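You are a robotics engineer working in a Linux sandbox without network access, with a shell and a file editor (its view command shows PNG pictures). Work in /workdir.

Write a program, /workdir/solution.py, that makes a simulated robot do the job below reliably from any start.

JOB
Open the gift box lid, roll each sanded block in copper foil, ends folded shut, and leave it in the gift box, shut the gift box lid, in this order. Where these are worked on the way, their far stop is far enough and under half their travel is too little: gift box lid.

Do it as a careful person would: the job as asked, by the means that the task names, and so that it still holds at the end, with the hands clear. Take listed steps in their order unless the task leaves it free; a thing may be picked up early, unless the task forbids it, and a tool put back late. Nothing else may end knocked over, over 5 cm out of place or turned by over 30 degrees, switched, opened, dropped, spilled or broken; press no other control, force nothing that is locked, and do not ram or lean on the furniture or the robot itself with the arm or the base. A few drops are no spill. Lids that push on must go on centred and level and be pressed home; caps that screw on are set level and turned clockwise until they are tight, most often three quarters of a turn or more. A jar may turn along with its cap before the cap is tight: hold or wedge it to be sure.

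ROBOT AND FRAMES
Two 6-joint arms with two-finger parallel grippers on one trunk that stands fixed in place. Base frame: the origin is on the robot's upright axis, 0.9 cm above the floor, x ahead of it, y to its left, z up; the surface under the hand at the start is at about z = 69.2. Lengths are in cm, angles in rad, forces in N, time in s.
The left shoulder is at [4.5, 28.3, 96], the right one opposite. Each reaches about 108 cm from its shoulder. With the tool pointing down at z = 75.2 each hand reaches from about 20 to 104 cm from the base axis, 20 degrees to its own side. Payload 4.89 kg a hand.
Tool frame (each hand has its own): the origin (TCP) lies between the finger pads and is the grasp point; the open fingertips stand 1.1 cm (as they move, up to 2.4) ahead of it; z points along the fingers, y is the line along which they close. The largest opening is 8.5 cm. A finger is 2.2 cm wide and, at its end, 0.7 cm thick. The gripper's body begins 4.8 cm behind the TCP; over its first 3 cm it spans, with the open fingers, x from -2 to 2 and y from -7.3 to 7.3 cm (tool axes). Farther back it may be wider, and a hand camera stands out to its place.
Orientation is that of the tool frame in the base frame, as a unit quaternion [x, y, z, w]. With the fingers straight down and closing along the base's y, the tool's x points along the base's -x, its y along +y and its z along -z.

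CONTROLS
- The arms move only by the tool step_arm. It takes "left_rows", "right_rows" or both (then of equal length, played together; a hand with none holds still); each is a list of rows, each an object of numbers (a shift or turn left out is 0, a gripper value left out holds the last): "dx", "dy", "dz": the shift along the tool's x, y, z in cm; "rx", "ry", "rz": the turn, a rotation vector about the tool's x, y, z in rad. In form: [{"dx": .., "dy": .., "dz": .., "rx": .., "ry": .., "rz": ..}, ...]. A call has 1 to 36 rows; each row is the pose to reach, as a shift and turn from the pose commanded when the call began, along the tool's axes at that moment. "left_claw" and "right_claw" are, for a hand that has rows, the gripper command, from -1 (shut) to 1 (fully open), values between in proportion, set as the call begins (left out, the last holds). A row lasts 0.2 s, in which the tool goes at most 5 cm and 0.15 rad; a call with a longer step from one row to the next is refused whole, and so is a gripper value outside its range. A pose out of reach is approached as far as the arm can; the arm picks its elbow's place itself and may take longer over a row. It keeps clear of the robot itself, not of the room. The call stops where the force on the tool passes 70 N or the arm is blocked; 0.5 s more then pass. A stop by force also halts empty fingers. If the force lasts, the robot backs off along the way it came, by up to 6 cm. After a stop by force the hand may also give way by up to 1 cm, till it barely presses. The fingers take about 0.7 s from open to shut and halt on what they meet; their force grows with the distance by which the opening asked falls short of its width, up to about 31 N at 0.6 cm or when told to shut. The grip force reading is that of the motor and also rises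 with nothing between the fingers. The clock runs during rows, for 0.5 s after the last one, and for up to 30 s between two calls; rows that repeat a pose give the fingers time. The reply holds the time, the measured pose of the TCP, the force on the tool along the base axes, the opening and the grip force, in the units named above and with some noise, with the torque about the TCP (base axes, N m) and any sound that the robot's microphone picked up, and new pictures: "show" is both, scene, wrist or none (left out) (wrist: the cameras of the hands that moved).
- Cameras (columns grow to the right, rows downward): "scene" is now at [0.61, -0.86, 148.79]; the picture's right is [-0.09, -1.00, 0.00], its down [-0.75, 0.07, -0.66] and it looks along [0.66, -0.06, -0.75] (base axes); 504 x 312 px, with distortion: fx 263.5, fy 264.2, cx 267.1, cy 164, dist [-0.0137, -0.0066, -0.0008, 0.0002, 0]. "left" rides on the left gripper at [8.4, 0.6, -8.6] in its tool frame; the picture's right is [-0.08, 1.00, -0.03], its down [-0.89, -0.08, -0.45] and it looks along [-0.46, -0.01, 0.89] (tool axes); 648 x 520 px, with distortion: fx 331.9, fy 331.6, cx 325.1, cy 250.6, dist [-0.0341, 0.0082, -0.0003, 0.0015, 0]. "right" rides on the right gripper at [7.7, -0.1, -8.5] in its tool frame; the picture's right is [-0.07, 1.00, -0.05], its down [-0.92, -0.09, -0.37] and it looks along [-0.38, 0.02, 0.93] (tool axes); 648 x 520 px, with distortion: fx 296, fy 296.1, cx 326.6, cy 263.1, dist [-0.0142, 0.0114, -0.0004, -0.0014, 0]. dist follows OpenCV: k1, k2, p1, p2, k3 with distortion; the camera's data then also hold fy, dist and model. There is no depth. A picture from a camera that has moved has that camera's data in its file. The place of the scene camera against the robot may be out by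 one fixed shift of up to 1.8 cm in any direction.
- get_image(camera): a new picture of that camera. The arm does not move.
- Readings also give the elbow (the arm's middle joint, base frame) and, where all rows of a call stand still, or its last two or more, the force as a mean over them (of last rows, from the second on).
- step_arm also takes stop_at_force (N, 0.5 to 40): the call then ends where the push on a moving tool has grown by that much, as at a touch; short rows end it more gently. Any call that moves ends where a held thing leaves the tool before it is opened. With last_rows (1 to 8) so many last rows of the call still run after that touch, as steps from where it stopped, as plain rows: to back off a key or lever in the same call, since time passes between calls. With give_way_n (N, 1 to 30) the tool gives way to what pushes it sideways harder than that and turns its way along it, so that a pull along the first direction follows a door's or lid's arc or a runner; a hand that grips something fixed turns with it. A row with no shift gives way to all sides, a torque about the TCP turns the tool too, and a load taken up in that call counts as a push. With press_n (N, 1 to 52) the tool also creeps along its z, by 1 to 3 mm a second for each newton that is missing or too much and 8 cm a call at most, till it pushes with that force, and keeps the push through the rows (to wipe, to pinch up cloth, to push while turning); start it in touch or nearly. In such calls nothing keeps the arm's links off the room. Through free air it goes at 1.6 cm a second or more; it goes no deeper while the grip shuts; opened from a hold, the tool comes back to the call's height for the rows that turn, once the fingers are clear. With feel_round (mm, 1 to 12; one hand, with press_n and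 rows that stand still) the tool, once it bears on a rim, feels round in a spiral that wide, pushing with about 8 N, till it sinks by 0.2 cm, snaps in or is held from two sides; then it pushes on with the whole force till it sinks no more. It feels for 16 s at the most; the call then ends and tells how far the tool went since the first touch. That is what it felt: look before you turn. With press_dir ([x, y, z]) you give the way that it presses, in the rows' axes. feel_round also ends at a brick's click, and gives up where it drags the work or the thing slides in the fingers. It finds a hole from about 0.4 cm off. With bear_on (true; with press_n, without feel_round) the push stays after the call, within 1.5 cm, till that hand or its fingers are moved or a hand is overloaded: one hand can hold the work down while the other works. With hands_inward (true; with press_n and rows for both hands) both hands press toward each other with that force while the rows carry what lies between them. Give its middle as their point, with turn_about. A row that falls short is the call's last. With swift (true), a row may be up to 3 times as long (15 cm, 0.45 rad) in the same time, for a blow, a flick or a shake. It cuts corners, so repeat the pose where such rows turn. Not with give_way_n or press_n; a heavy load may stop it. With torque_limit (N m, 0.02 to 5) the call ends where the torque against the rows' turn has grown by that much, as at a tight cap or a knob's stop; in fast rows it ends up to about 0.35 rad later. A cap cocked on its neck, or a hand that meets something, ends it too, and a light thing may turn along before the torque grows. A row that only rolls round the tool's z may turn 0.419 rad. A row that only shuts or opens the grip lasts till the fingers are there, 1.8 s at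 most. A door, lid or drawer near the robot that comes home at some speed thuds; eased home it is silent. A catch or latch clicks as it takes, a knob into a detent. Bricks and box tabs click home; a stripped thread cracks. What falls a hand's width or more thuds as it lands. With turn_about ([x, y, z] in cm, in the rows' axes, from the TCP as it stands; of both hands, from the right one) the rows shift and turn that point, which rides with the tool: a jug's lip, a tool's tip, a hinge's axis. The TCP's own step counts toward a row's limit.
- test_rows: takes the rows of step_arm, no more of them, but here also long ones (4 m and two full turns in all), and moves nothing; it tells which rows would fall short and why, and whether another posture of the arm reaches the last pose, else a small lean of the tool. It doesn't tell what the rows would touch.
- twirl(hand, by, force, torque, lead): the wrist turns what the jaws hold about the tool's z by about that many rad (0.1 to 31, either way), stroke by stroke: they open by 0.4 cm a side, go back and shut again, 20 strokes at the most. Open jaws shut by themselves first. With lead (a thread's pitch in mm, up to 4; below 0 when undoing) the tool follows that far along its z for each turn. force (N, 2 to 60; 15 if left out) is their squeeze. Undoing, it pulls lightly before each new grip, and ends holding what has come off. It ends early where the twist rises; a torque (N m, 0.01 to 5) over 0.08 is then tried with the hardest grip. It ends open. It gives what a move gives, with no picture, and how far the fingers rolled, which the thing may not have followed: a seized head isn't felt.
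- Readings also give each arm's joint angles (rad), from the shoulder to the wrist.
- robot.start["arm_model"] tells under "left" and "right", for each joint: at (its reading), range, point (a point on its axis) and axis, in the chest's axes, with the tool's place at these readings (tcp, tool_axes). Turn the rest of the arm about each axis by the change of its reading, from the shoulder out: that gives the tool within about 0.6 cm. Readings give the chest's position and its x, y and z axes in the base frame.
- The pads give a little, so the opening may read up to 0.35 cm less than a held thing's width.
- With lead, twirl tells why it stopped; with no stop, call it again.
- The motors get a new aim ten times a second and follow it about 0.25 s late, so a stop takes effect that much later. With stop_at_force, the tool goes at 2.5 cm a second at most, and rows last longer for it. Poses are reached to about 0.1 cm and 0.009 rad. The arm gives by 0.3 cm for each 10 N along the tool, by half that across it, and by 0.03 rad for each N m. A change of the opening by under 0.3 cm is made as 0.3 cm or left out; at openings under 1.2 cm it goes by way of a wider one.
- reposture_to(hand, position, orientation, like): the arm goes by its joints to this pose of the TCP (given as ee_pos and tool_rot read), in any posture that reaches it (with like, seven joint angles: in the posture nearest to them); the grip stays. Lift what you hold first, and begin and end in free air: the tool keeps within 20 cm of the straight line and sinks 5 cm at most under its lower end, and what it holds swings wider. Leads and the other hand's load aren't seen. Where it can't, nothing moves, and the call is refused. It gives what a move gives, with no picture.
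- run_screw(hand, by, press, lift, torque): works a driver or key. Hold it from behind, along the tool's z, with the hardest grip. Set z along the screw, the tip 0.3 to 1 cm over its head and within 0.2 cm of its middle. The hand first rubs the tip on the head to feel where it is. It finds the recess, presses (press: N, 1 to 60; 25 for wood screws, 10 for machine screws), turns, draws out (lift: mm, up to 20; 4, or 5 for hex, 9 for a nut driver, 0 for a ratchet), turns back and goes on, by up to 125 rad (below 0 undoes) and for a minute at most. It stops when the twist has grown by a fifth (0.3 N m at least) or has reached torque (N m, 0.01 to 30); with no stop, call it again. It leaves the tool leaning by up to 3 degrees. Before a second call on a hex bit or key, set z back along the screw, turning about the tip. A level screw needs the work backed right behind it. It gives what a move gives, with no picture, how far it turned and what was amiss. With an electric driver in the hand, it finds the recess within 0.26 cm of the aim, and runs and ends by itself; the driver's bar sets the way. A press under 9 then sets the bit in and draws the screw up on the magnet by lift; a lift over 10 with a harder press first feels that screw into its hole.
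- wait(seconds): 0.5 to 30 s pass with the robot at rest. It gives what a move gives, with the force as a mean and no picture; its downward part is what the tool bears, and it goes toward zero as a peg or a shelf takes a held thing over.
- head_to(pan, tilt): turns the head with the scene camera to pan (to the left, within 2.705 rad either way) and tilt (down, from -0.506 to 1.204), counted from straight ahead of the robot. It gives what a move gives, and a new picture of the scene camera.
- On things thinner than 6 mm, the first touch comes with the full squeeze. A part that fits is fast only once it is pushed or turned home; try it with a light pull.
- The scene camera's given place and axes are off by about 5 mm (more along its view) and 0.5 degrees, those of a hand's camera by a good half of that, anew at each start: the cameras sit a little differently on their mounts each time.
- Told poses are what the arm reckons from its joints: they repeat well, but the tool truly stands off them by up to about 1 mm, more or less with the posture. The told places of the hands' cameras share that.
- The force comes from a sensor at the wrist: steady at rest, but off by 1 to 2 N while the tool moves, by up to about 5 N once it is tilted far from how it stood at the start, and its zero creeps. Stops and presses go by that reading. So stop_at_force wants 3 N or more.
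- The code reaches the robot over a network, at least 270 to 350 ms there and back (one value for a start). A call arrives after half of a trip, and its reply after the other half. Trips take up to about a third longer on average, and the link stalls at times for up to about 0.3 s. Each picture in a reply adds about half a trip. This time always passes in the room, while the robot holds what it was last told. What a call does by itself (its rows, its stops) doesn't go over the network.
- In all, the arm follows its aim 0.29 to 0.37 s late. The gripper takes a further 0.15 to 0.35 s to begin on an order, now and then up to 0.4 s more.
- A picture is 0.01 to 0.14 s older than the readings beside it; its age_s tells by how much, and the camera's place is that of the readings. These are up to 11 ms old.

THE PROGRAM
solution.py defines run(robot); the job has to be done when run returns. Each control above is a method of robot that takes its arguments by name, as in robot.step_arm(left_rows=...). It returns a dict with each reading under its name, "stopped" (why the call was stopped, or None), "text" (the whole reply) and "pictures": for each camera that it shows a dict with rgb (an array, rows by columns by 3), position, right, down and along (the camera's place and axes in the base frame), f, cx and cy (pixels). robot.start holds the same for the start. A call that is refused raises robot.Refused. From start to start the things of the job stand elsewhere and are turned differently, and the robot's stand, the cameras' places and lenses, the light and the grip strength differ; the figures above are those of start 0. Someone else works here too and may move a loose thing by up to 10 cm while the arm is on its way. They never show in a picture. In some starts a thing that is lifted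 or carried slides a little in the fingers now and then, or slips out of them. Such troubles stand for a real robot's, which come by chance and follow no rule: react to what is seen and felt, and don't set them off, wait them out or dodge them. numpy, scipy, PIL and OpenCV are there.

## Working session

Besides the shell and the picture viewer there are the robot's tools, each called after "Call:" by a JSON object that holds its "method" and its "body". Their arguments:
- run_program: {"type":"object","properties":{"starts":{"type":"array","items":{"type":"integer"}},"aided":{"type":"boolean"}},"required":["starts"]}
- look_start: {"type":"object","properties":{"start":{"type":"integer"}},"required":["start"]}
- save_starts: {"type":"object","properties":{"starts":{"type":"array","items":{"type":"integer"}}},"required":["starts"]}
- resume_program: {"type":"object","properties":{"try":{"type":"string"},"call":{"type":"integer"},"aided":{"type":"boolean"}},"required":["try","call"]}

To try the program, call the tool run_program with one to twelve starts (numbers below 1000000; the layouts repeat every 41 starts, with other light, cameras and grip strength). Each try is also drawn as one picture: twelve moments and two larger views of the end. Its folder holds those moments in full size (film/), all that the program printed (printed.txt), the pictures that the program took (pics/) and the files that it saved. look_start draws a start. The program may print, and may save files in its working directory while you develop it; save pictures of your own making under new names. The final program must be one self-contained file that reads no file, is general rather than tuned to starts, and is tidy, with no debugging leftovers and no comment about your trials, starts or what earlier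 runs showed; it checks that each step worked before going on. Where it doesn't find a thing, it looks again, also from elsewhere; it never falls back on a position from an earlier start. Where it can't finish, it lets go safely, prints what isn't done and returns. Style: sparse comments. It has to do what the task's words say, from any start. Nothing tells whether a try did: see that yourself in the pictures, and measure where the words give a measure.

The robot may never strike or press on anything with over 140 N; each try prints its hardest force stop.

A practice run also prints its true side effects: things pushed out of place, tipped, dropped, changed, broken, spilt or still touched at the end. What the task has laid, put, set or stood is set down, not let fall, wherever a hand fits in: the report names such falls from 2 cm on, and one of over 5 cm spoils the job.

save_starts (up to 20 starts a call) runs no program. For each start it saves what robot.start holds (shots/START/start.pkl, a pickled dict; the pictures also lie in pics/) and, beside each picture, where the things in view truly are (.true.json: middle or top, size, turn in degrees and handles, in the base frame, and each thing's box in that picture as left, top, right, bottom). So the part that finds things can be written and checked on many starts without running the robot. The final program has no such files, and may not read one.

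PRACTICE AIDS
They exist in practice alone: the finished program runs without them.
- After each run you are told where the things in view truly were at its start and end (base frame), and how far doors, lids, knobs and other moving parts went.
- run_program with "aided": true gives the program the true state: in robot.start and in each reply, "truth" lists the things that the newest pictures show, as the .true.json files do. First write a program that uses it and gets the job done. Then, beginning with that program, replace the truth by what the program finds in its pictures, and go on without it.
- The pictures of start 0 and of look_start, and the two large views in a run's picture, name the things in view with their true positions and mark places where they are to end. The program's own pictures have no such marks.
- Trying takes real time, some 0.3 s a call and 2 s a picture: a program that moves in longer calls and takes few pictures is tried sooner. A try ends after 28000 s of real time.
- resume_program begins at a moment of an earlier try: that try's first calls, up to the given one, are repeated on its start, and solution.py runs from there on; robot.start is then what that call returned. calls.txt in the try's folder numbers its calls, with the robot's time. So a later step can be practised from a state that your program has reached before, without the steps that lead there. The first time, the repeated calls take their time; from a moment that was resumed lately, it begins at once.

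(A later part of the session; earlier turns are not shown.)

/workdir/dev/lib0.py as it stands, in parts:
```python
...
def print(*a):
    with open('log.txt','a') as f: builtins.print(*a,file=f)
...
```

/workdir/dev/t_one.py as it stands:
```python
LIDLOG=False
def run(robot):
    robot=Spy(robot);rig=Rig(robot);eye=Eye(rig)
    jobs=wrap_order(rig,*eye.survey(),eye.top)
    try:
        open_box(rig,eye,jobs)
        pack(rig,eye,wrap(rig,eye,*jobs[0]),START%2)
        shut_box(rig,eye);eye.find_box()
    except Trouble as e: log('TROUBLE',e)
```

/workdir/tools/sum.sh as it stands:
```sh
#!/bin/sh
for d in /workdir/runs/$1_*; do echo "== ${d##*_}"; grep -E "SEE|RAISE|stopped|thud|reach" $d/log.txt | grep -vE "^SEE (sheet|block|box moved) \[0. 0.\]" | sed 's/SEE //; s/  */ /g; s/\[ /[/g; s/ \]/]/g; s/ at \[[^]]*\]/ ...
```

Call:
{"method": "run_program", "body": {"starts": [1,4,5,6,11,12,29,35], "aided": true}}

```text
start 1: the program ran to its end; ended at 387 s after 127 calls; force stops 0; side effects: none; picture: runs/054_start1/film.png
truly, at the start (base frame, cm): gift box lid middle [79.0, 1.0, 75.8], turned to -0.0 degrees (shut 0.0, open 175.0); gift box top [78.9, 1.1, 70.7], turned 47.0 degrees; copper foil sheet middle [55.3, 16.1, 70.5], its own corners [[47.8, 26.4, 70.7], [46.0, 7.4, 70.7], [62.8, 5.8, 70.7], [64.7, 24.7, 70.7]], 100% lying open; copper foil sheet middle [53.1, -6.8, 70.5], its own corners [[45.6, 3.5, 70.7], [43.8, -15.4, 70.7], [60.6, -17.1, 70.7], [62.5, 1.8, 70.7]], 100% lying open; sanded block middle [68.3, 28.1, 71.3], turned -20.0 degrees; sanded block middle [79.8, -19.8, 71.3], turned -154.0 degrees
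truly, at the end (base frame, cm): gift box lid middle [78.7, 1.4, 75.8], turned to -0.0 degrees (shut 0.0, open 175.0); gift box top [78.8, 1.4, 70.7], turned -92.0 degrees; copper foil sheet middle [75.9, 1.4, 72.3], its own corners [[77.4, 7.5, 73.6], [75.8, -4.8, 73.8], [73.3, -5.6, 71.3], [74.7, 8.2, 70.9]], 17% lying open; copper foil sheet middle [53.1, -6.8, 70.5], its own corners [[45.6, 3.5, 70.7], [43.8, -15.4, 70.7], [60.6, -17.1, 70.7], [62.5, 1.8, 70.7]], 100% lying open; sanded block middle [79.8, -19.8, 71.3], turned -154.0 degrees; gift box middle [78.6, 1.4, 72.8], turned -92.0 degrees
truly, parts that move: gift box lid turns from 0 (shut) to 175 (open) degrees: -0 at the start, -0 to 175 on the way, -0 at the end

start 4: the program ran to its end; ended at 394 s after 135 calls; force stops 1, the hardest at 70 N; side effects: none; picture: runs/054_start4/film.png
truly, at the start (base frame, cm): gift box lid middle [87.2, 4.2, 75.5], turned to -0.0 degrees (shut 0.0, open 175.0); gift box top [87.3, 4.1, 70.4], turned -137.0 degrees; copper foil sheet middle [57.5, 11.1, 70.2], its own corners [[48.7, 20.3, 70.4], [49.4, 1.3, 70.4], [66.3, 1.9, 70.4], [65.7, 20.9, 70.4]], 100% lying open; copper foil sheet middle [58.3, -11.9, 70.2], its own corners [[49.5, -2.7, 70.4], [50.1, -21.7, 70.4], [67.1, -21.1, 70.4], [66.5, -2.1, 70.4]], 100% lying open; sanded block middle [71.2, 23.3, 71.0], turned 109.0 degrees; sanded block middle [73.6, -19.3, 71.0], turned -28.0 degrees
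truly, at the end (base frame, cm): gift box lid middle [87.5, 3.2, 75.5], turned to -0.0 degrees (shut 0.0, open 175.0); gift box top [87.6, 3.2, 70.4], turned -95.0 degrees; copper foil sheet middle [90.2, 3.0, 72.0], its own corners [[90.7, 9.6, 73.6], [90.7, -2.6, 73.6], [88.1, -3.5, 71.0], [90.1, 10.3, 70.9]], 17% lying open; copper foil sheet middle [58.3, -11.9, 70.2], its own corners [[49.5, -2.7, 70.4], [50.1, -21.7, 70.4], [67.1, -21.1, 70.4], [66.5, -2.1, 70.4]], 100% lying open; sanded block middle [73.6, -19.3, 71.0], turned -28.0 degrees; gift box middle [87.4, 3.2, 72.5], turned -95.0 degrees
truly, parts that move: gift box lid turns from 0 (shut) to 175 (open) degrees: -0 at the start, -0 to 175 on the way, -0 at the end

start 5: the program ran to its end; ended at 378 s after 119 calls; force stops 0; side effects: none; picture: runs/054_start5/film.png
truly, at the start (base frame, cm): gift box lid middle [91.1, 21.0, 76.1], turned to -0.0 degrees (shut 0.0, open 175.0); gift box top [91.1, 20.9, 71.0], turned -176.0 degrees; copper foil sheet middle [64.3, 30.6, 70.8], its own corners [[54.5, 38.7, 71.0], [57.4, 19.9, 71.0], [74.1, 22.5, 71.0], [71.2, 41.3, 71.0]], 100% lying open; copper foil sheet middle [67.8, 7.9, 70.8], its own corners [[58.0, 16.0, 71.0], [60.9, -2.8, 71.0], [77.7, -0.2, 71.0], [74.8, 18.5, 71.0]], 100% lying open; sanded block middle [90.8, 49.2, 71.6], turned -150.0 degrees; sanded block middle [83.1, -4.8, 71.6], turned 87.0 degrees
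truly, at the end (base frame, cm): gift box lid middle [87.0, 14.8, 76.1], turned to -0.0 degrees (shut 0.0, open 175.0); gift box top [87.1, 14.8, 71.0], turned -92.0 degrees; copper foil sheet middle [64.3, 30.6, 70.8], its own corners [[54.5, 38.7, 71.0], [57.4, 19.9, 71.0], [74.1, 22.5, 71.0], [71.2, 41.3, 71.0]], 100% lying open; copper foil sheet middle [84.1, 14.8, 72.4], its own corners [[84.7, 21.5, 73.7], [84.4, 9.0, 74.0], [83.1, 7.9, 71.3], [83.8, 22.0, 71.4]], 18% lying open; gift box middle [86.9, 14.8, 73.1], turned -92.0 degrees
truly, parts that move: gift box lid turns from 0 (shut) to 175 (open) degrees: -0 at the start, -0 to 175 on the way, -0 at the end

start 6: the program ran to its end; ended at 235 s after 84 calls; force stops 0; side effects: roll foil is still touched; picture: runs/054_start6/film.png
truly, at the start (base frame, cm): gift box lid middle [80.2, -8.7, 76.5], turned to -0.0 degrees (shut 0.0, open 175.0); gift box top [80.2, -8.6, 71.5], turned 36.0 degrees; copper foil sheet middle [69.4, 15.5, 71.2], its own corners [[67.6, 28.1, 71.5], [57.1, 12.3, 71.5], [71.2, 2.9, 71.5], [81.7, 18.7, 71.5]], 100% lying open; copper foil sheet middle [56.7, -3.6, 71.2], its own corners [[54.9, 9.0, 71.5], [44.3, -6.8, 71.5], [58.4, -16.3, 71.5], [69.0, -0.5, 71.5]], 100% lying open; sanded block middle [92.4, 20.4, 72.0], turned 143.0 degrees; sanded block middle [56.0, -23.5, 72.0], turned 174.0 degrees; gift box middle [80.3, -8.8, 73.5], turned 36.0 degrees
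truly, at the end (base frame, cm): gift box lid middle [95.6, -8.1, 75.8], turned to 175.0 degrees (shut 0.0, open 175.0); gift box top [81.9, -10.6, 71.5], turned -80.0 degrees; copper foil sheet middle [69.4, 15.5, 71.2], its own corners [[67.6, 28.1, 71.5], [57.1, 12.3, 71.5], [71.2, 2.9, 71.5], [81.7, 18.7, 71.5]], 100% lying open; copper foil sheet middle [57.3, -3.2, 73.0], its own corners [[57.3, 4.7, 71.2], [56.4, -12.3, 74.3], [62.7, -12.0, 75.7], [62.4, 6.7, 72.6]], 54% lying open; sanded block middle [92.4, 20.4, 72.0], turned 143.0 degrees; gift box middle [81.7, -10.6, 73.5], turned -80.0 degrees
truly, parts that move: gift box lid turns from 0 (shut) to 175 (open) degrees: -0 at the start, -0 to 175 on the way, 175 at the end

start 11: the program ran to its end; ended at 419 s after 133 calls; force stops 0; side effects: none; picture: runs/054_start11/film.png
truly, at the start (base frame, cm): gift box lid middle [79.8, 18.4, 75.2], turned to -0.0 degrees (shut 0.0, open 175.0); gift box top [79.7, 18.3, 70.2], turned 144.0 degrees; copper foil sheet middle [56.4, -3.1, 69.9], its own corners [[43.8, -4.5, 70.2], [59.2, -15.6, 70.2], [69.1, -1.8, 70.2], [53.7, 9.3, 70.2]], 100% lying open; copper foil sheet middle [75.1, -16.5, 69.9], its own corners [[62.5, -17.9, 70.2], [77.9, -29.0, 70.2], [87.8, -15.2, 70.2], [72.4, -4.1, 70.2]], 100% lying open; sanded block middle [48.7, 15.9, 70.8], turned 68.0 degrees; sanded block middle [99.6, -5.1, 70.8], turned -28.0 degrees
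truly, at the end (base frame, cm): gift box lid middle [79.9, 18.2, 75.2], turned to -0.0 degrees (shut 0.0, open 175.0); copper foil sheet middle [76.7, 18.7, 71.7], its own corners [[76.9, 25.6, 73.9], [76.1, 12.1, 72.4], [74.6, 11.7, 70.8], [75.0, 25.5, 70.4]], 16% lying open; copper foil sheet middle [75.1, -16.5, 69.9], its own corners [[62.5, -17.9, 70.2], [77.9, -29.0, 70.2], [87.8, -15.2, 70.2], [72.4, -4.1, 70.2]], 100% lying open; sanded block middle [99.6, -5.1, 70.8], turned -28.0 degrees; gift box middle [79.8, 18.2, 72.2], turned -91.0 degrees
truly, parts that move: gift box lid turns from 0 (shut) to 175 (open) degrees: -0 at the start, -0 to 175 on the way, -0 at the end

start 12: the program ran to its end; ended at 350 s after 113 calls; force stops 0; side effects: none; picture: runs/054_start12/film.png
truly, at the start (base frame, cm): gift box lid middle [72.8, 9.7, 75.7], turned to -0.0 degrees (shut 0.0, open 175.0); gift box top [72.9, 9.6, 70.7], turned -96.0 degrees; copper foil sheet middle [51.3, 19.0, 70.4], its own corners [[41.6, 27.2, 70.7], [44.2, 8.4, 70.7], [61.0, 10.7, 70.7], [58.4, 29.5, 70.7]], 100% lying open; copper foil sheet middle [54.4, -3.8, 70.4], its own corners [[44.8, 4.5, 70.7], [47.3, -14.4, 70.7], [64.1, -12.1, 70.7], [61.6, 6.7, 70.7]], 100% lying open; sanded block middle [58.2, 38.9, 71.3], turned -159.0 degrees; sanded block middle [76.4, -12.3, 71.3], turned -163.0 degrees
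truly, at the end (base frame, cm): gift box lid middle [74.9, 9.6, 75.7], turned to -0.0 degrees (shut 0.0, open 175.0); gift box top [75.0, 9.6, 70.7], turned -96.0 degrees; copper foil sheet middle [51.3, 19.0, 70.4], its own corners [[41.6, 27.2, 70.7], [44.2, 8.4, 70.7], [61.0, 10.7, 70.7], [58.4, 29.5, 70.7]], 100% lying open; copper foil sheet middle [77.3, 9.1, 72.2], its own corners [[78.2, 15.6, 73.2], [77.7, 2.1, 73.1], [75.5, 1.5, 71.5], [76.2, 15.8, 71.7]], 17% lying open; sanded block middle [58.2, 38.9, 71.3], turned -159.0 degrees; sanded block middle [77.6, 9.0, 71.9], turned -96.0 degrees; gift box middle [74.8, 9.6, 72.7], turned -96.0 degrees
truly, parts that move: gift box lid turns from 0 (shut) to 175 (open) degrees: -0 at the start, -0 to 175 on the way, -0 at the end

start 29: the program ran to its end; ended at 87 s after 25 calls; force stops 0; side effects: none; picture: runs/054_start29/film.png
truly, at the start (base frame, cm): gift box lid middle [92.6, -26.0, 76.0], turned to -0.0 degrees (shut 0.0, open 175.0); gift box top [92.7, -26.0, 70.9], turned -36.0 degrees; copper foil sheet middle [68.3, -8.7, 70.6], its own corners [[62.2, 2.5, 70.9], [57.9, -16.0, 70.9], [74.4, -19.8, 70.9], [78.8, -1.3, 70.9]], 100% lying open; copper foil sheet middle [63.1, -31.1, 70.6], its own corners [[57.0, -19.9, 70.9], [52.7, -38.4, 70.9], [69.2, -42.3, 70.9], [73.6, -23.8, 70.9]], 100% lying open; sanded block middle [73.2, 8.9, 71.5], turned 1.0 degrees; sanded block middle [84.6, -46.4, 71.5], turned -51.0 degrees
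truly, at the end (base frame, cm): gift box lid middle [92.6, -26.0, 76.0], turned to -0.0 degrees (shut 0.0, open 175.0); gift box top [92.7, -26.0, 70.9], turned -36.0 degrees; copper foil sheet middle [68.3, -8.7, 70.6], its own corners [[62.2, 2.5, 70.9], [57.9, -16.0, 70.9], [74.4, -19.8, 70.9], [78.8, -1.3, 70.9]], 100% lying open; copper foil sheet middle [63.1, -31.1, 70.6], its own corners [[57.0, -19.9, 70.9], [52.7, -38.4, 70.9], [69.2, -42.3, 70.9], [73.6, -23.8, 70.9]], 100% lying open; sanded block middle [73.2, 8.9, 71.5], turned 1.0 degrees; sanded block middle [84.6, -46.4, 71.5], turned -51.0 degrees; gift box middle [92.6, -26.1, 72.9], turned -36.0 degrees
truly, parts that move: gift box lid turns from 0 (shut) to 175 (open) degrees: -0 at the start, -0 to -0 on the way, -0 at the end

start 35: the program ran to its end; ended at 236 s after 79 calls; force stops 0; side effects: roll foil is still touched; picture: runs/054_start35/film.png
truly, at the start (base frame, cm): gift box lid middle [53.6, 4.3, 76.0], turned to -0.0 degrees (shut 0.0, open 175.0); gift box top [53.7, 4.3, 71.0], turned -93.0 degrees; copper foil sheet middle [32.6, 14.2, 70.7], its own corners [[22.7, 22.3, 71.0], [25.8, 3.5, 71.0], [42.5, 6.2, 71.0], [39.5, 25.0, 71.0]], 100% lying open; copper foil sheet middle [36.3, -8.5, 70.7], its own corners [[26.4, -0.4, 71.0], [29.5, -19.2, 71.0], [46.2, -16.5, 71.0], [43.2, 2.3, 71.0]], 100% lying open; sanded block middle [47.2, 30.2, 71.5], turned -40.0 degrees; sanded block middle [49.5, -18.4, 71.5], turned 12.0 degrees
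truly, at the end (base frame, cm): gift box lid middle [87.7, 3.3, 75.3], turned to 175.0 degrees (shut 0.0, open 175.0); gift box top [73.8, 4.3, 71.0], turned -94.0 degrees; copper foil sheet middle [53.6, 15.4, 73.3], its own corners [[51.6, 19.8, 73.2], [53.7, 7.6, 73.8], [60.2, 6.4, 71.6], [58.1, 25.2, 71.4]], 52% lying open; copper foil sheet middle [36.3, -8.5, 70.7], its own corners [[26.4, -0.4, 71.0], [29.5, -19.2, 71.0], [46.2, -16.5, 71.0], [43.2, 2.3, 71.0]], 100% lying open; sanded block middle [52.8, 15.3, 74.3], turned 87.0 degrees; sanded block middle [49.5, -18.4, 71.5], turned 12.0 degrees; gift box middle [73.6, 4.3, 73.0], turned -94.0 degrees
truly, parts that move: gift box lid turns from 0 (shut) to 175 (open) degrees: -0 at the start, -0 to 175 on the way, 175 at the end
```

```bash
cd /workdir; tools/sum.sh 054
```

```text
== start1
box moved [0.04 0.07] -0.03 lid -0.0;box moved [-0.1 -0.03] -0.04 lid 175.0;sheet [-0.03 0.02] -0.003 ;block [0.52 -0.62] 0.01 ;block [-0. -0.1] -0.004 ;flap [-0.9 9.5 3.2] [-0.8 -9.4 3.1] [11.7 -9.3 0.3] [11.6 9.7 0.3] [([0.2, 0.1, 0.9])];tube [0.3 8.9 2.2] [1. -8.6 2.5] [-0.5 -9.8 0.1] [0.3 9. 0.1] [([0.1, -0.1, 1.3])];box moved [0.08 0.33] -0.03 lid 2.9;
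== start11
box moved [0.1 -0.] 0.0 lid -0.0;box moved [0. 0.07] -0.01 lid 175.0;block [0.23 -0.69] 0.011 ;sheet [-0.01 0.02] 0.002 ;block [-0.03 -0.15] -0.006 ;sheet [0.03 0.1] 0.005 ;block [-0. -0.16] 0.009 ;flap [-0.9 9.7 3.2] [-0.8 -9.3 3.2] [11.7 -9.3 0.3] [11.7 9.8 0.3] [([0.1, 0. , 0.9])];tube [-0.7 9.3 3.1] [-0.1 -8.5 2.8] [-0. -9.4 0.1] [-0.6 9.5 0.] [([0., -0., 1.])];box moved [0.1 -0.2] -0.01 lid 2.9;box moved [0.2 0.] -0.01 lid -0.0;
== start12
box moved [2. 0.12] -0.11 lid -0.0;box moved [-0.1 -0.01] -0.11 lid 175.0;block [0.21 -0.11] -0.011 ;flap [-1.2 9.6 3.3] [-1.1 -9.3 3.3] [11.4 -9.4 0.3] [11.4 9.6 0.3] [([0.1, 0. , 0.9])];tube [1.2 8.7 1.8] [0.8 -8.5 2.5] [-0.1 -8.8 0.] [-1.5 9.9 0.] [([0. , 0.2, 1.])];box moved [0.19 0.05] -0.1 lid 2.9;box moved [0.1 0.08] -0.11 lid -0.0;
== start29
3 [14] squeeze L25 p[81.2 -17.82 79.13] f[-1 0 0] w0.0 R25 p[102.57 -35.11 81.86] f[-2 2 -0] w0.0 right hand out of reach, approached as far as the ar;RAISE a pose is out of reach;8 [31] squeeze L25 p[81.22 -17.79 79.15] f[-1 1 1] w0.0 R25 p[102.5 -34.92 81.86] f[-2 2 -1] w0.0 right hand out of reach, approached as far as the ar;RAISE a pose is out of reach;13 [48] squeeze L25 p[81.25 -17.82 79.11] f[-0 1 1] w0.0 R25 p[102.48 -35.07 81.85] f[-2 3 -0] w0.0 right hand out of reach, approached as far as the ;RAISE a pose is out of reach;18 [65] squeeze L25 p[81.25 -17.75 79.09] f[-1 1 1] w0.0 R25 p[102.59 -35.04 81.9] f[-2 2 0] w0.0 right hand out of reach, approached as far as the ar;RAISE a pose is out of reach;23 [82] squeeze L25 p[81.29 -17.79 79.11] f[-1 1 0] w0.0 R25 p[102.52 -35.05 81.79] f[-2 2 0] w0.0 right hand out of reach, approached as far as the a;RAISE a pose is out of reach;RAISE the lid does not open;
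== start35
box moved [19.98 1.07] -0.06 lid -0.0;box moved [0.11 -0.03] -0.07 lid 175.0;sheet [-0.4 0.19] -0.003 ;block [0.6 -0.88] 0.015 ;sheet [0.05 -0.01] 0.001 ;block [0.06 -0.02] 0.001 ;sheet [-0.04 -0.] 0.0 ;block [-0.04 -0.08] -0.003 ;flap [-1.2 9.5 3.3] [-1.2 -9.4 3.3] [11.5 -9.4 0.2] [11.6 9.6 0.2] [([0.1, 0.1, 0.9])];RAISE the block slipped while it was rolled;
== start4
box moved [0.03 0.06] 0.0 lid -0.0;box moved [-0.1 0.04] -0.02 lid 175.0;sheet [-0.05 0.03] 0.003 ;block [0.58 0.09] -0.0 ;sheet [0.02 -0.03] -0.003 ;block [0.03 0.09] -0.003 ;flap [-1.1 9.3 3.3] [-0.9 -9.5 3.2] [11.5 -9.7 0.3] [11.6 9.3 0.3] [([0.2, -0. , 0.9])];tube [-0.6 9.2 2.4] [0.2 -8.7 1.7] [-2.2 -10.7 0.1] [0.4 8. 0.] [([-0. , -0. , 1.1])];box moved [0.44 -0.98] -0.08 lid 2.9;119 [352] press_lid L8 stopped in row 4 (left hand): the force on the tool passed its limit at 70 N (the readings are from after the stop); the comman;RAISE stopped in row 4 (left hand): the force on the tool passed its limit at 70 N (the readings are from after the stop); the commanded pose is now t;RAISE the lid is not on the box;RAISE the lid is not on the box;RAISE the lid does not shut;
== start5
box moved [5.64 -4.51] 0.0 lid -0.0;box moved [-0.3 0.07] -0.01 lid 175.0;sheet [-0.08 -0.17] 0.021 ;block [0.16 -0.01] 0.003 ;flap [-0.9 9.5 3.1] [-0.8 -9.4 3.1] [11.4 -9.5 0.2] [11.4 9.5 0.2] [([0. , 0. , 0.8])];box moved [0.1 0.] -0.01 lid 175.0;tube [-0.2 8.9 2.1] [-0.6 -9. 2.5] [-0.3 -10.1 0.1] [0.9 8.7 -0.1] [([-0. , -0.2, 1.2])];box moved [0.21 -0.26] -0.03 lid 2.9;box moved [0.1 0.] -0.03 lid -0.0;
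== start6
box moved [-2.76 -0.47] 0.17 lid -0.0;box moved [-0.18 0.06] 0.18 lid 175.0;sheet [-0.44 -0.02] 0.001 ;block [0.05 -0.] -0.001 ;sheet [-0.06 0.03] -0.016 ;block [0.44 0.07] -0.027 ;sheet [-0.02 -0.01] -0.001 ;block [-0.01 -0.05] 0.007 ;flap [-0.8 9.5 3.1] [-0.7 -9.5 3.2] [11.6 -9.5 0.3] [11.6 9.5 0.3] [([0.1, -0. , 0.9])];RAISE the block slipped while it was rolled;
```

```bash
cd /workdir
cp -r src /tmp/src_054; for s in 1 4 5 6 11 12 35; do echo "$s $(grep -E 'pick_up [LR]1 |straddle [LR]1 |quarter_turn [LR]1 |fold_ends? [LR]1 ' runs/054_start$s/log.txt | sed 's/.*\] \(....\).* w/\1 /' | tr '\n' ' ')"; done; sed -n '/pick_up/,$p' runs/054_start4/log.txt | grep -v snap | sed 's/ p\[/ [/g' | cut -c1-130 | sed -n '1,9p;21,200p'
python3 - <<'E'
import cv2,glob,numpy as np
rows=[]
for tag in('flap','tube'):
    o=[]
    for s in(1,4,5,11,12,35):
        f=glob.glob(f'/workdir/runs/054_start{s}/s*_{tag}.png')
        o.append((255*(cv2.imread(f[0])[70:290,185:465]/255.)**.7).astype('uint8') if f else np.zeros((220,280,3),'uint8'))
    rows.append(np.hstack(o))
rows.append(np.hstack([cv2.imread(sorted(glob.glob(f'/workdir/runs/054_start{s}/s*_box.png'))[-3 if s!=4 else -4])[70:290,185:465] for s in(1,4,5,11,12,35)]))
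cv2.imwrite('/tmp/m.png',np.vstack(rows))
E
```

```text
1 f[-2 2.64 f[-0 2.64 f[-0 2.68 f[3  1.88 f[-5 2.81 f[-2 1.88 f[-5 2.92 f[0  2.81 f[-3 0.24 f[1  2.81 f[1  0.28 
4 f[1  2.6 f[-1 2.6 f[-0 2.64 f[2  1.93 f[1  2.76 f[-2 1.93 f[3  2.81 f[-1 2.76 f[-1 0.2 f[-1 2.76 f[0  0.24 
5 f[0  2.75 f[-0 2.81 f[2  1.84 f[-2 2.92 f[-4 1.84 f[-3 3.05 f[1  2.92 f[-0 0.43 f[-1 2.92 f[-1 0.24 
6 f[-0 2.6 f[0  2.6 f[0  2.63 f[0  1.79 f[-9 0.2 
11 f[0  2.48 f[0  2.48 f[1  2.51 f[4  1.91 f[0  2.64 f[-2 1.88 f[0  2.77 f[0  2.64 f[1  0.23 f[1  2.64 f[-2 0.36 
12 f[-1 2.77 f[-0 2.8 f[2  1.93 f[-5 2.91 f[-3 1.96 f[-2 2.91 f[-0 2.91 f[1  0.31 f[4  2.91 f[-2 0.25 
35 f[-4 2.55 f[-0 2.55 f[-3 2.61 f[-1 1.77 f[-3 2.73 
38 [107] pick_up L14 [71.7 23.21 75.94] f[-0 -0 1] w5.4
39 [109] pick_up L7 [71.7 23.15 72.41] f[0 -1 0] w5.4
40 [112] pick_up L1 [71.69 23.15 72.5 ] f[1 -1 3] w2.6
41 [113] pick_up L2 [71.57 23.23 78.39] f[0 0 0] w2.6
42 [116] set_down L10 [55.04 10.81 78.27] f[-0 0 0] w2.6
43 [120] set_down L12 [55.06 10.79 72.59] f[0 -0 1] w2.6 touch12
44 [122] set_down L6 [55.08 10.8 80.59] f[-1 1 0] w3.64
45 [126] view L13 [57.57 11.11 88.12] f[-0 0 0] w8.53
SEE sheet [-0.05  0.03] 0.003 
56 [151] raise_flap L7 [47.14 10.76 71.79] f[-0 -0 1] w8.53
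57 [153] raise_flap L10 [47.17 10.77 71.17] f[-0 0 1] w8.53 touch8
58 [155] raise_flap L5 [48.33 10.8 71.19] f[-1 0 1] w8.53
59 [158] raise_flap R11 [64.54 11.34 73.3 ] f[-1 -1 2] w0.0
60 [161] raise_flap R10 [64.51 11.34 72.87] f[-1 -1 3] w0.0 touch8
61 [162] raise_flap R1 [64.52 11.28 72.86] f[-1 0 5] w0.0
62 [169] raise_flap L30 [52.11 10.85 78.17] f[0 -0 0] w8.53
63 [171] raise_flap L5 [52.11 10.86 80.25] f[-0 -0 0] w8.53 R5 [65.23 -2.75 84.74] f[-1 -1 2] w0.0
64 [174] view L8 [54.87 11.09 88.1 ] f[-0 -0 0] w8.53 R8 [60.23 -22.1 87.05] f[-1 0 -0] w0.0
SEE flap [-1.1  9.3  3.3] [-0.9 -9.5  3.2] [11.5 -9.7  0.3] [11.6  9.3  0.3] [array([ 0.2, -0. ,  0.9])]
66 [178] straddle L14 [54.83 13.65 72.84] f[-0 0 1] w8.0
67 [184] straddle L1 [54.81 13.66 72.83] f[-0 0 1] w2.64
68 [188] quarter_turn L19 [57.51 13.76 75.04] f[-0 0 1] w2.64 R19 [55.12 8.44 74.69] f[-1 1 -3] w3.8
69 [190] quarter_turn R1 [55.23 8.41 74.75] f[2 2 -2] w1.93
70 [194] quarter_turn L10 [60.67 25.9 78.56] f[0 0 2] w3.92
71 [200] quarter_turn L25 [54.56 13.66 74.93] f[1 0 -1] w4.64 R25 [57.6 8.55 74.67] f[0 -3 4] w1.88
72 [202] quarter_turn L1 [54.57 13.67 74.98] f[1 0 2] w2.76
73 [206] quarter_turn R10 [61.58 -3.35 78.21] f[-0 -2 4] w3.08
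74 [212] quarter_turn L25 [57.52 13.77 74.11] f[-1 0 2] w2.72 R25 [55.14 8.44 73.76] f[-2 2 -3] w3.8
75 [214] quarter_turn R1 [55.14 8.43 73.74] f[-2 2 -3] w1.93
76 [217] quarter_turn L10 [60.68 25.87 77.64] f[-0 0 2] w3.92
77 [222] quarter_turn L22 [54.56 13.68 74.06] f[-0 0 -0] w4.64 R22 [57.56 8.56 73.78] f[-1 -2 4] w1.93
78 [224] quarter_turn L1 [54.63 13.68 74.18] f[3 -0 2] w2.81
79 [227] quarter_turn R10 [61.64 -3.34 77.25] f[-1 -2 4] w3.12
80 [230] quarter_turn L7 [54.85 13.66 73.46] f[-0 0 2] w2.76
81 [232] roll_up L6 [54.81 13.69 82.44] f[-1 -0 0] w4.08
82 [237] view L18 [81.62 4.01 91.52] f[-0 0 0] w8.53 R18 [60.15 -22.11 87.02] f[-0 0 -1] w3.12
SEE box moved [0. 0.] at [87.2   4.14] -0.02 lid 175.0 dz 0.0
84 [240] view L8 [54.89 11.08 88.14] f[0 0 0] w8.53
SEE tube [-0.6  9.2  2.4] [ 0.2 -8.7  1.7] [ -2.2 -10.7   0.1] [0.4 8.  0. ] [array([-0. , -0. ,  1.1])]
86 [244] hold_parcel R12 [55.07 9.73 72.9 ] f[-2 -0 1] w5.4
87 [246] fold_ends R1 [55.08 9.73 72.92] f[-1 -0 1] w2.76
88 [250] fold_end L16 [54.68 19.35 71.67] f[-1 -0 1] w7.52
89 [253] fold_end L4 [54.66 19.36 72.6 ] f[-0 0 0] w3.0
90 [259] fold_end L1 [54.62 19.26 72.61] f[-1 -3 0] w0.2
91 [262] fold_end L12 [53.25 18.33 72.61] f[-9 -0 0] w0.2
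92 [264] fold_end L8 [53.43 18.64 78.62] f[-0 -0 -0] w1.0
93 [266] fold_end L3 [54.61 21.15 72.73] f[-0 0 1] w0.0
94 [268] fold_end L7 [54.73 18.09 72.7 ] f[-1 4 0] w0.0
95 [270] fold_end L5 [54.57 20.15 79.51] f[-1 -0 0] w0.0
96 [275] hold_parcel L20 [54.76 15.91 73 ] f[-0 1 1] w5.4
97 [278] fold_ends R6 [55.26 5.18 79.47] f[-1 -1 1] w4.48
98 [280] fold_ends L1 [54.75 15.93 73.01] f[-1 1 1] w2.76
99 [283] fold_end R12 [55.39 2.81 71.61] f[-0 0 0] w7.56
100 [286] fold_end R4 [55.41 2.84 72.53] f[-0 0 -0] w3.0
101 [292] fold_end R1 [55.39 2.85 72.6 ] f[0 1 -0] w0.24
102 [296] fold_end R12 [54.02 3.65 72.57] f[-5 -1 1] w0.16
103 [298] fold_end R8 [54.1 3.4 78.56] f[-1 0 0] w0.92
104 [300] fold_end R3 [55.46 1.03 72.68] f[-0 -1 0] w0.0
105 [302] fold_end R7 [55.35 3.97 72.63] f[-0 -5 0] w0.0
106 [304] fold_end R5 [55.44 1.96 79.46] f[-0 -0 -0] w0.0
107 [308] set_down L17 [89.63 8.76 79.66] f[-0 1 0] w2.76 R17 [55.51 -22.15 87.04] f[-0 0 -0] w0.0
108 [312] set_down L12 [89.63 8.76 73.62] f[-1 0 0] w2.76
109 [314] set_down L6 [89.62 8.74 81.62] f[-0 0 -0] w3.76
110 [319] view L17 [81.59 4.03 91.54] f[-0 -0 0] w8.48
SEE box moved [0. 0.] at [87.2   4.14] -0.02 lid 175.0 dz 0.0
112 [325] lower_lid L24 [101.18 19.2 73.37] f[0 1 0] w0.0 R24 [88.87 -11.51 85.16] f[-2 -1 1] w0.0
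113 [333] lower_lid L36 [86.76 14.64 82.62] f[0 1 1] w0.0 R36 [83.03 -6.43 76.92] f[-2 -1 1] w0.0
114 [336] lower_lid L10 [86.84 20.85 87.6 ] f[0 1 1] w0.0 R10 [82.88 -12.65 81.9 ] f[-1 -1 1] w0.0
115 [342] view L25 [81.61 3.99 91.57] f[0 -0 -0] w8.53 R25 [60.22 -22.12 87.02] f[-0 0 -0] w0.0
SEE box moved [ 0.44 -0.98] at [87.62  3.15] -0.08 lid 2.9 dz 0.0
117 [346] press_lid L13 [83.25 3.37 80.21] f[-0 -0 1] w0.0
118 [351] press_lid L19 [83.22 3.37 78.59] f[0 -0 3] w0.0 touch18
119 [352] press_lid L8 [83.22 3.37 78.04] f[-0 0 2] w0.0 heard: click stops so far: 1, the hardest at 70 N stopped in row 4 (left 
RAISE stopped in row 4 (left hand): the force on the tool passed its limit at 70 N (the readings are from after the stop); the com
120 [355] withdraw L9 [83.24 3.39 90.13] f[-1 -0 0] w0.0 stops so far: 1, the hardest at 70 N
121 [357] withdraw R5 [60.22 -22.11 90.01] f[-1 0 -0] w0.0 stops so far: 1, the hardest at 70 N
122 [360] view L12 [82.14 3.15 91.38] f[0 -0 0] w8.53 stops so far: 1, the hardest at 70 N
SEE box moved [0. 0.] at [87.62  3.15] -0.08 lid -0.0 dz 0.0
124 [364] press_lid L13 [83.31 3.47 80.12] f[-0 0 1] w0.0 stops so far: 1, the hardest at 70 N
125 [369] press_lid L19 [83.33 3.49 78.04] f[-1 0 4] w0.0 stops so far: 1, the hardest at 70 N
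126 [372] press_lid L8 [83.32 3.51 83.9 ] f[0 -0 -0] w0.0 stops so far: 1, the hardest at 70 N
RAISE the lid is not on the box
127 [374] withdraw L6 [83.34 3.49 90.16] f[-1 -1 0] w0.0 stops so far: 1, the hardest at 70 N
128 [376] withdraw R4 [60.21 -22.1 92.02] f[0 0 -0] w0.0 stops so far: 1, the hardest at 70 N
129 [379] view L12 [82.21 3.17 91.46] f[0 -0 0] w8.53 stops so far: 1, the hardest at 70 N
SEE box moved [0. 0.] at [87.62  3.15] -0.08 lid -0.0 dz 0.0
131 [383] press_lid L13 [83.32 3.47 80.12] f[-0 -0 0] w0.0 stops so far: 1, the hardest at 70 N
132 [388] press_lid L19 [83.32 3.47 78.04] f[-1 0 3] w0.0 stops so far: 1, the hardest at 70 N
133 [390] press_lid L8 [83.33 3.5 83.92] f[-0 0 0] w0.0 stops so far: 1, the hardest at 70 N
RAISE the lid is not on the box
134 [393] withdraw L6 [83.34 3.47 90.18] f[-0 -0 0] w0.0 stops so far: 1, the hardest at 70 N
135 [394] withdraw R4 [60.21 -22.13 94.03] f[-0 0 -0] w0.0 stops so far: 1, the hardest at 70 N
RAISE the lid does not shut
TROUBLE the lid does not shut
```

View /tmp/m.png

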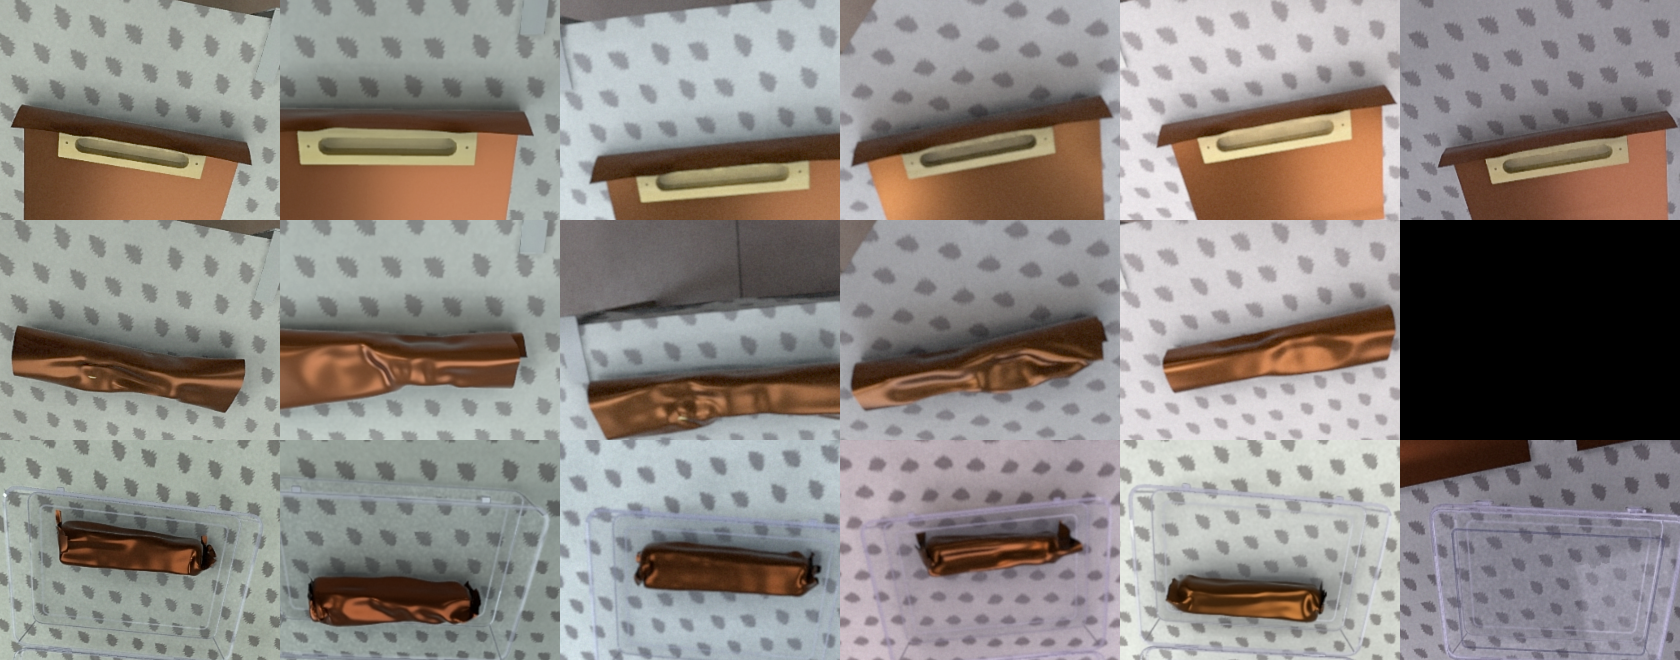

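```bash
cd /workdir && for s in 6 35; do sed -n '/straddle/,$p' runs/054_start$s/log.txt | cut -c1-150; ls runs/054_start$s/film/ | tr '\n' ' '; done; grep -h "SEE A0" runs/049_*/log.txt | cut -c1-130; python3 - <<'E'
import cv2,glob,numpy as np
o=[]
for s in(6,35):
    y=cv2.imread(f'/workdir/runs/054_start{s}/film.png');print(y.shape);o.append(y[-int(y.shape[0]*.42):])
cv2.imwrite('/tmp/m.png',np.vstack(o))
E
```

```text
77 [207] straddle R14 p[53.44 -5.43 73.83] f[1 -0 1] w8.04
78 [213] straddle R1 p[53.42 -5.43 73.85] f[0 0 1] w2.63
79 [217] quarter_turn L17 p[54.84 -0.4 75.73] f[-2 1 -0] w3.67 R17 p[56.04 -6.21 76.1 ] f[0 -0 3] w2.6
80 [219] quarter_turn L1 p[54.9 -0.42 75.88] f[0 -0 3] w1.79
81 [223] quarter_turn R10 p[55.98 -18.71 79.63] f[0 -0 4] w3.92
82 [229] quarter_turn L25 p[57.18 -1.08 75.78] f[1 0 -2] w1.76 R25 p[53.1 -5.3 76.11] f[-0 0 -2] w4.59
83 [230] quarter_turn R1 p[52.88 -5.3 76.28] f[-9 0 3] w0.2
84 [235] quarter_turn L10 p[63.94 9.35 79.35] f[1 -0 -1] w3.0
RAISE the block slipped while it was rolled
TROUBLE the block slipped while it was rolled
00_0s.png 01_18s.png 02_33s.png 03_51s.png 04_70s.png 05_88s.png 06_98s.png 07_120s.png 08_144s.png 09_173s.png 10_198s.png 11_235s.png 72 [207] straddle L14 p[49.84 17.53 73.34] f[0 0 0] w8.04
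73 [213] straddle L1 p[49.72 17.55 73.34] f[-3 -1 0] w2.61
74 [218] quarter_turn L20 p[52.51 17.95 75.61] f[1 0 0] w2.61 R20 p[50.59 12.39 75.26] f[-1 2 0] w3.69
75 [220] quarter_turn R1 p[49.92 12.43 75.44] f[-19 0 4] w1.77
76 [224] quarter_turn L10 p[54.1 30.36 79.07] f[0 0 1] w3.96
77 [230] quarter_turn L25 p[49.47 17.48 75.57] f[0 0 1] w4.65 R25 p[53 12.79 75.27] f[2 -0 0] w1.83
78 [232] quarter_turn L1 p[49.34 17.44 75.5 ] f[-3 -1 2] w2.73
79 [235] quarter_turn R10 p[58.4 1.44 78.76] f[2 1 0] w2.97
RAISE the block slipped while it was rolled
TROUBLE the block slipped while it was rolled
00_0s.png 01_25s.png 02_35s.png 03_54s.png 04_72s.png 05_83s.png 06_105s.png 07_118s.png 08_143s.png 09_172s.png 10_198s.png 11_236s.png SEE A0 block [-0.   1.  -0.1] corners [-1.4  1.7  9.5] [-0.8  1.5 -9.4] [13.1 -0.6 -9.4] [13.  -0.6  9.5] w 2.63
SEE A0 block [ 0.1  1.1 -0.1] corners [-1.6  3.1  9.6] [ 0.6  2.7 -9.2] [11.5 -0.6 -9.2] [11.3 -0.6  9.8] w 2.64
SEE A0 block [ 0.1  1.1 -0. ] corners [-1.1  2.4  9.4] [-0.6  2.4 -9.4] [12.3 -0.6 -9.4] [12.2 -0.6  9.6] w 2.63
SEE A0 block [ 0.1  1.  -0.1] corners [-1.1  1.5  9.5] [-1.   1.5 -9.4] [13.  -0.6 -9.5] [13.  -0.6  9.5] w 2.65
SEE A0 block [-0.1  0.9 -0. ] corners [-6.1 -0.5  9.4] [-6.  -0.4 -9.5] [10.9 -0.6 -9.5] [10.8 -0.6  9.5] w 2.59
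SEE A0 block [ 0.2  1.  -0. ] corners [-1.   2.4  9.4] [-0.8  2.4 -9.4] [12.3 -0.7 -9.5] [12.2 -0.7  9.5] w 2.64
SEE A0 block [0.1 1.  0. ] corners [-1.2  1.6  9.4] [-0.8  1.6 -9.4] [13.1 -0.6 -9.5] [13.1 -0.6  9.5] w 2.64
SEE A0 block [ 0.1  1.  -0. ] corners [-0.9  3.1  9.4] [ 0.1  2.9 -9.3] [11.4 -0.6 -9.4] [11.3 -0.6  9.6] w 2.65
SEE A0 block [ 0.1  1.  -0. ] corners [-0.9  2.4  9.4] [-0.9  2.5 -9.4] [12.2 -0.6 -9.5] [12.2 -0.6  9.5] w 2.64
(1000, 1280, 3)
(1000, 1280, 3)
```

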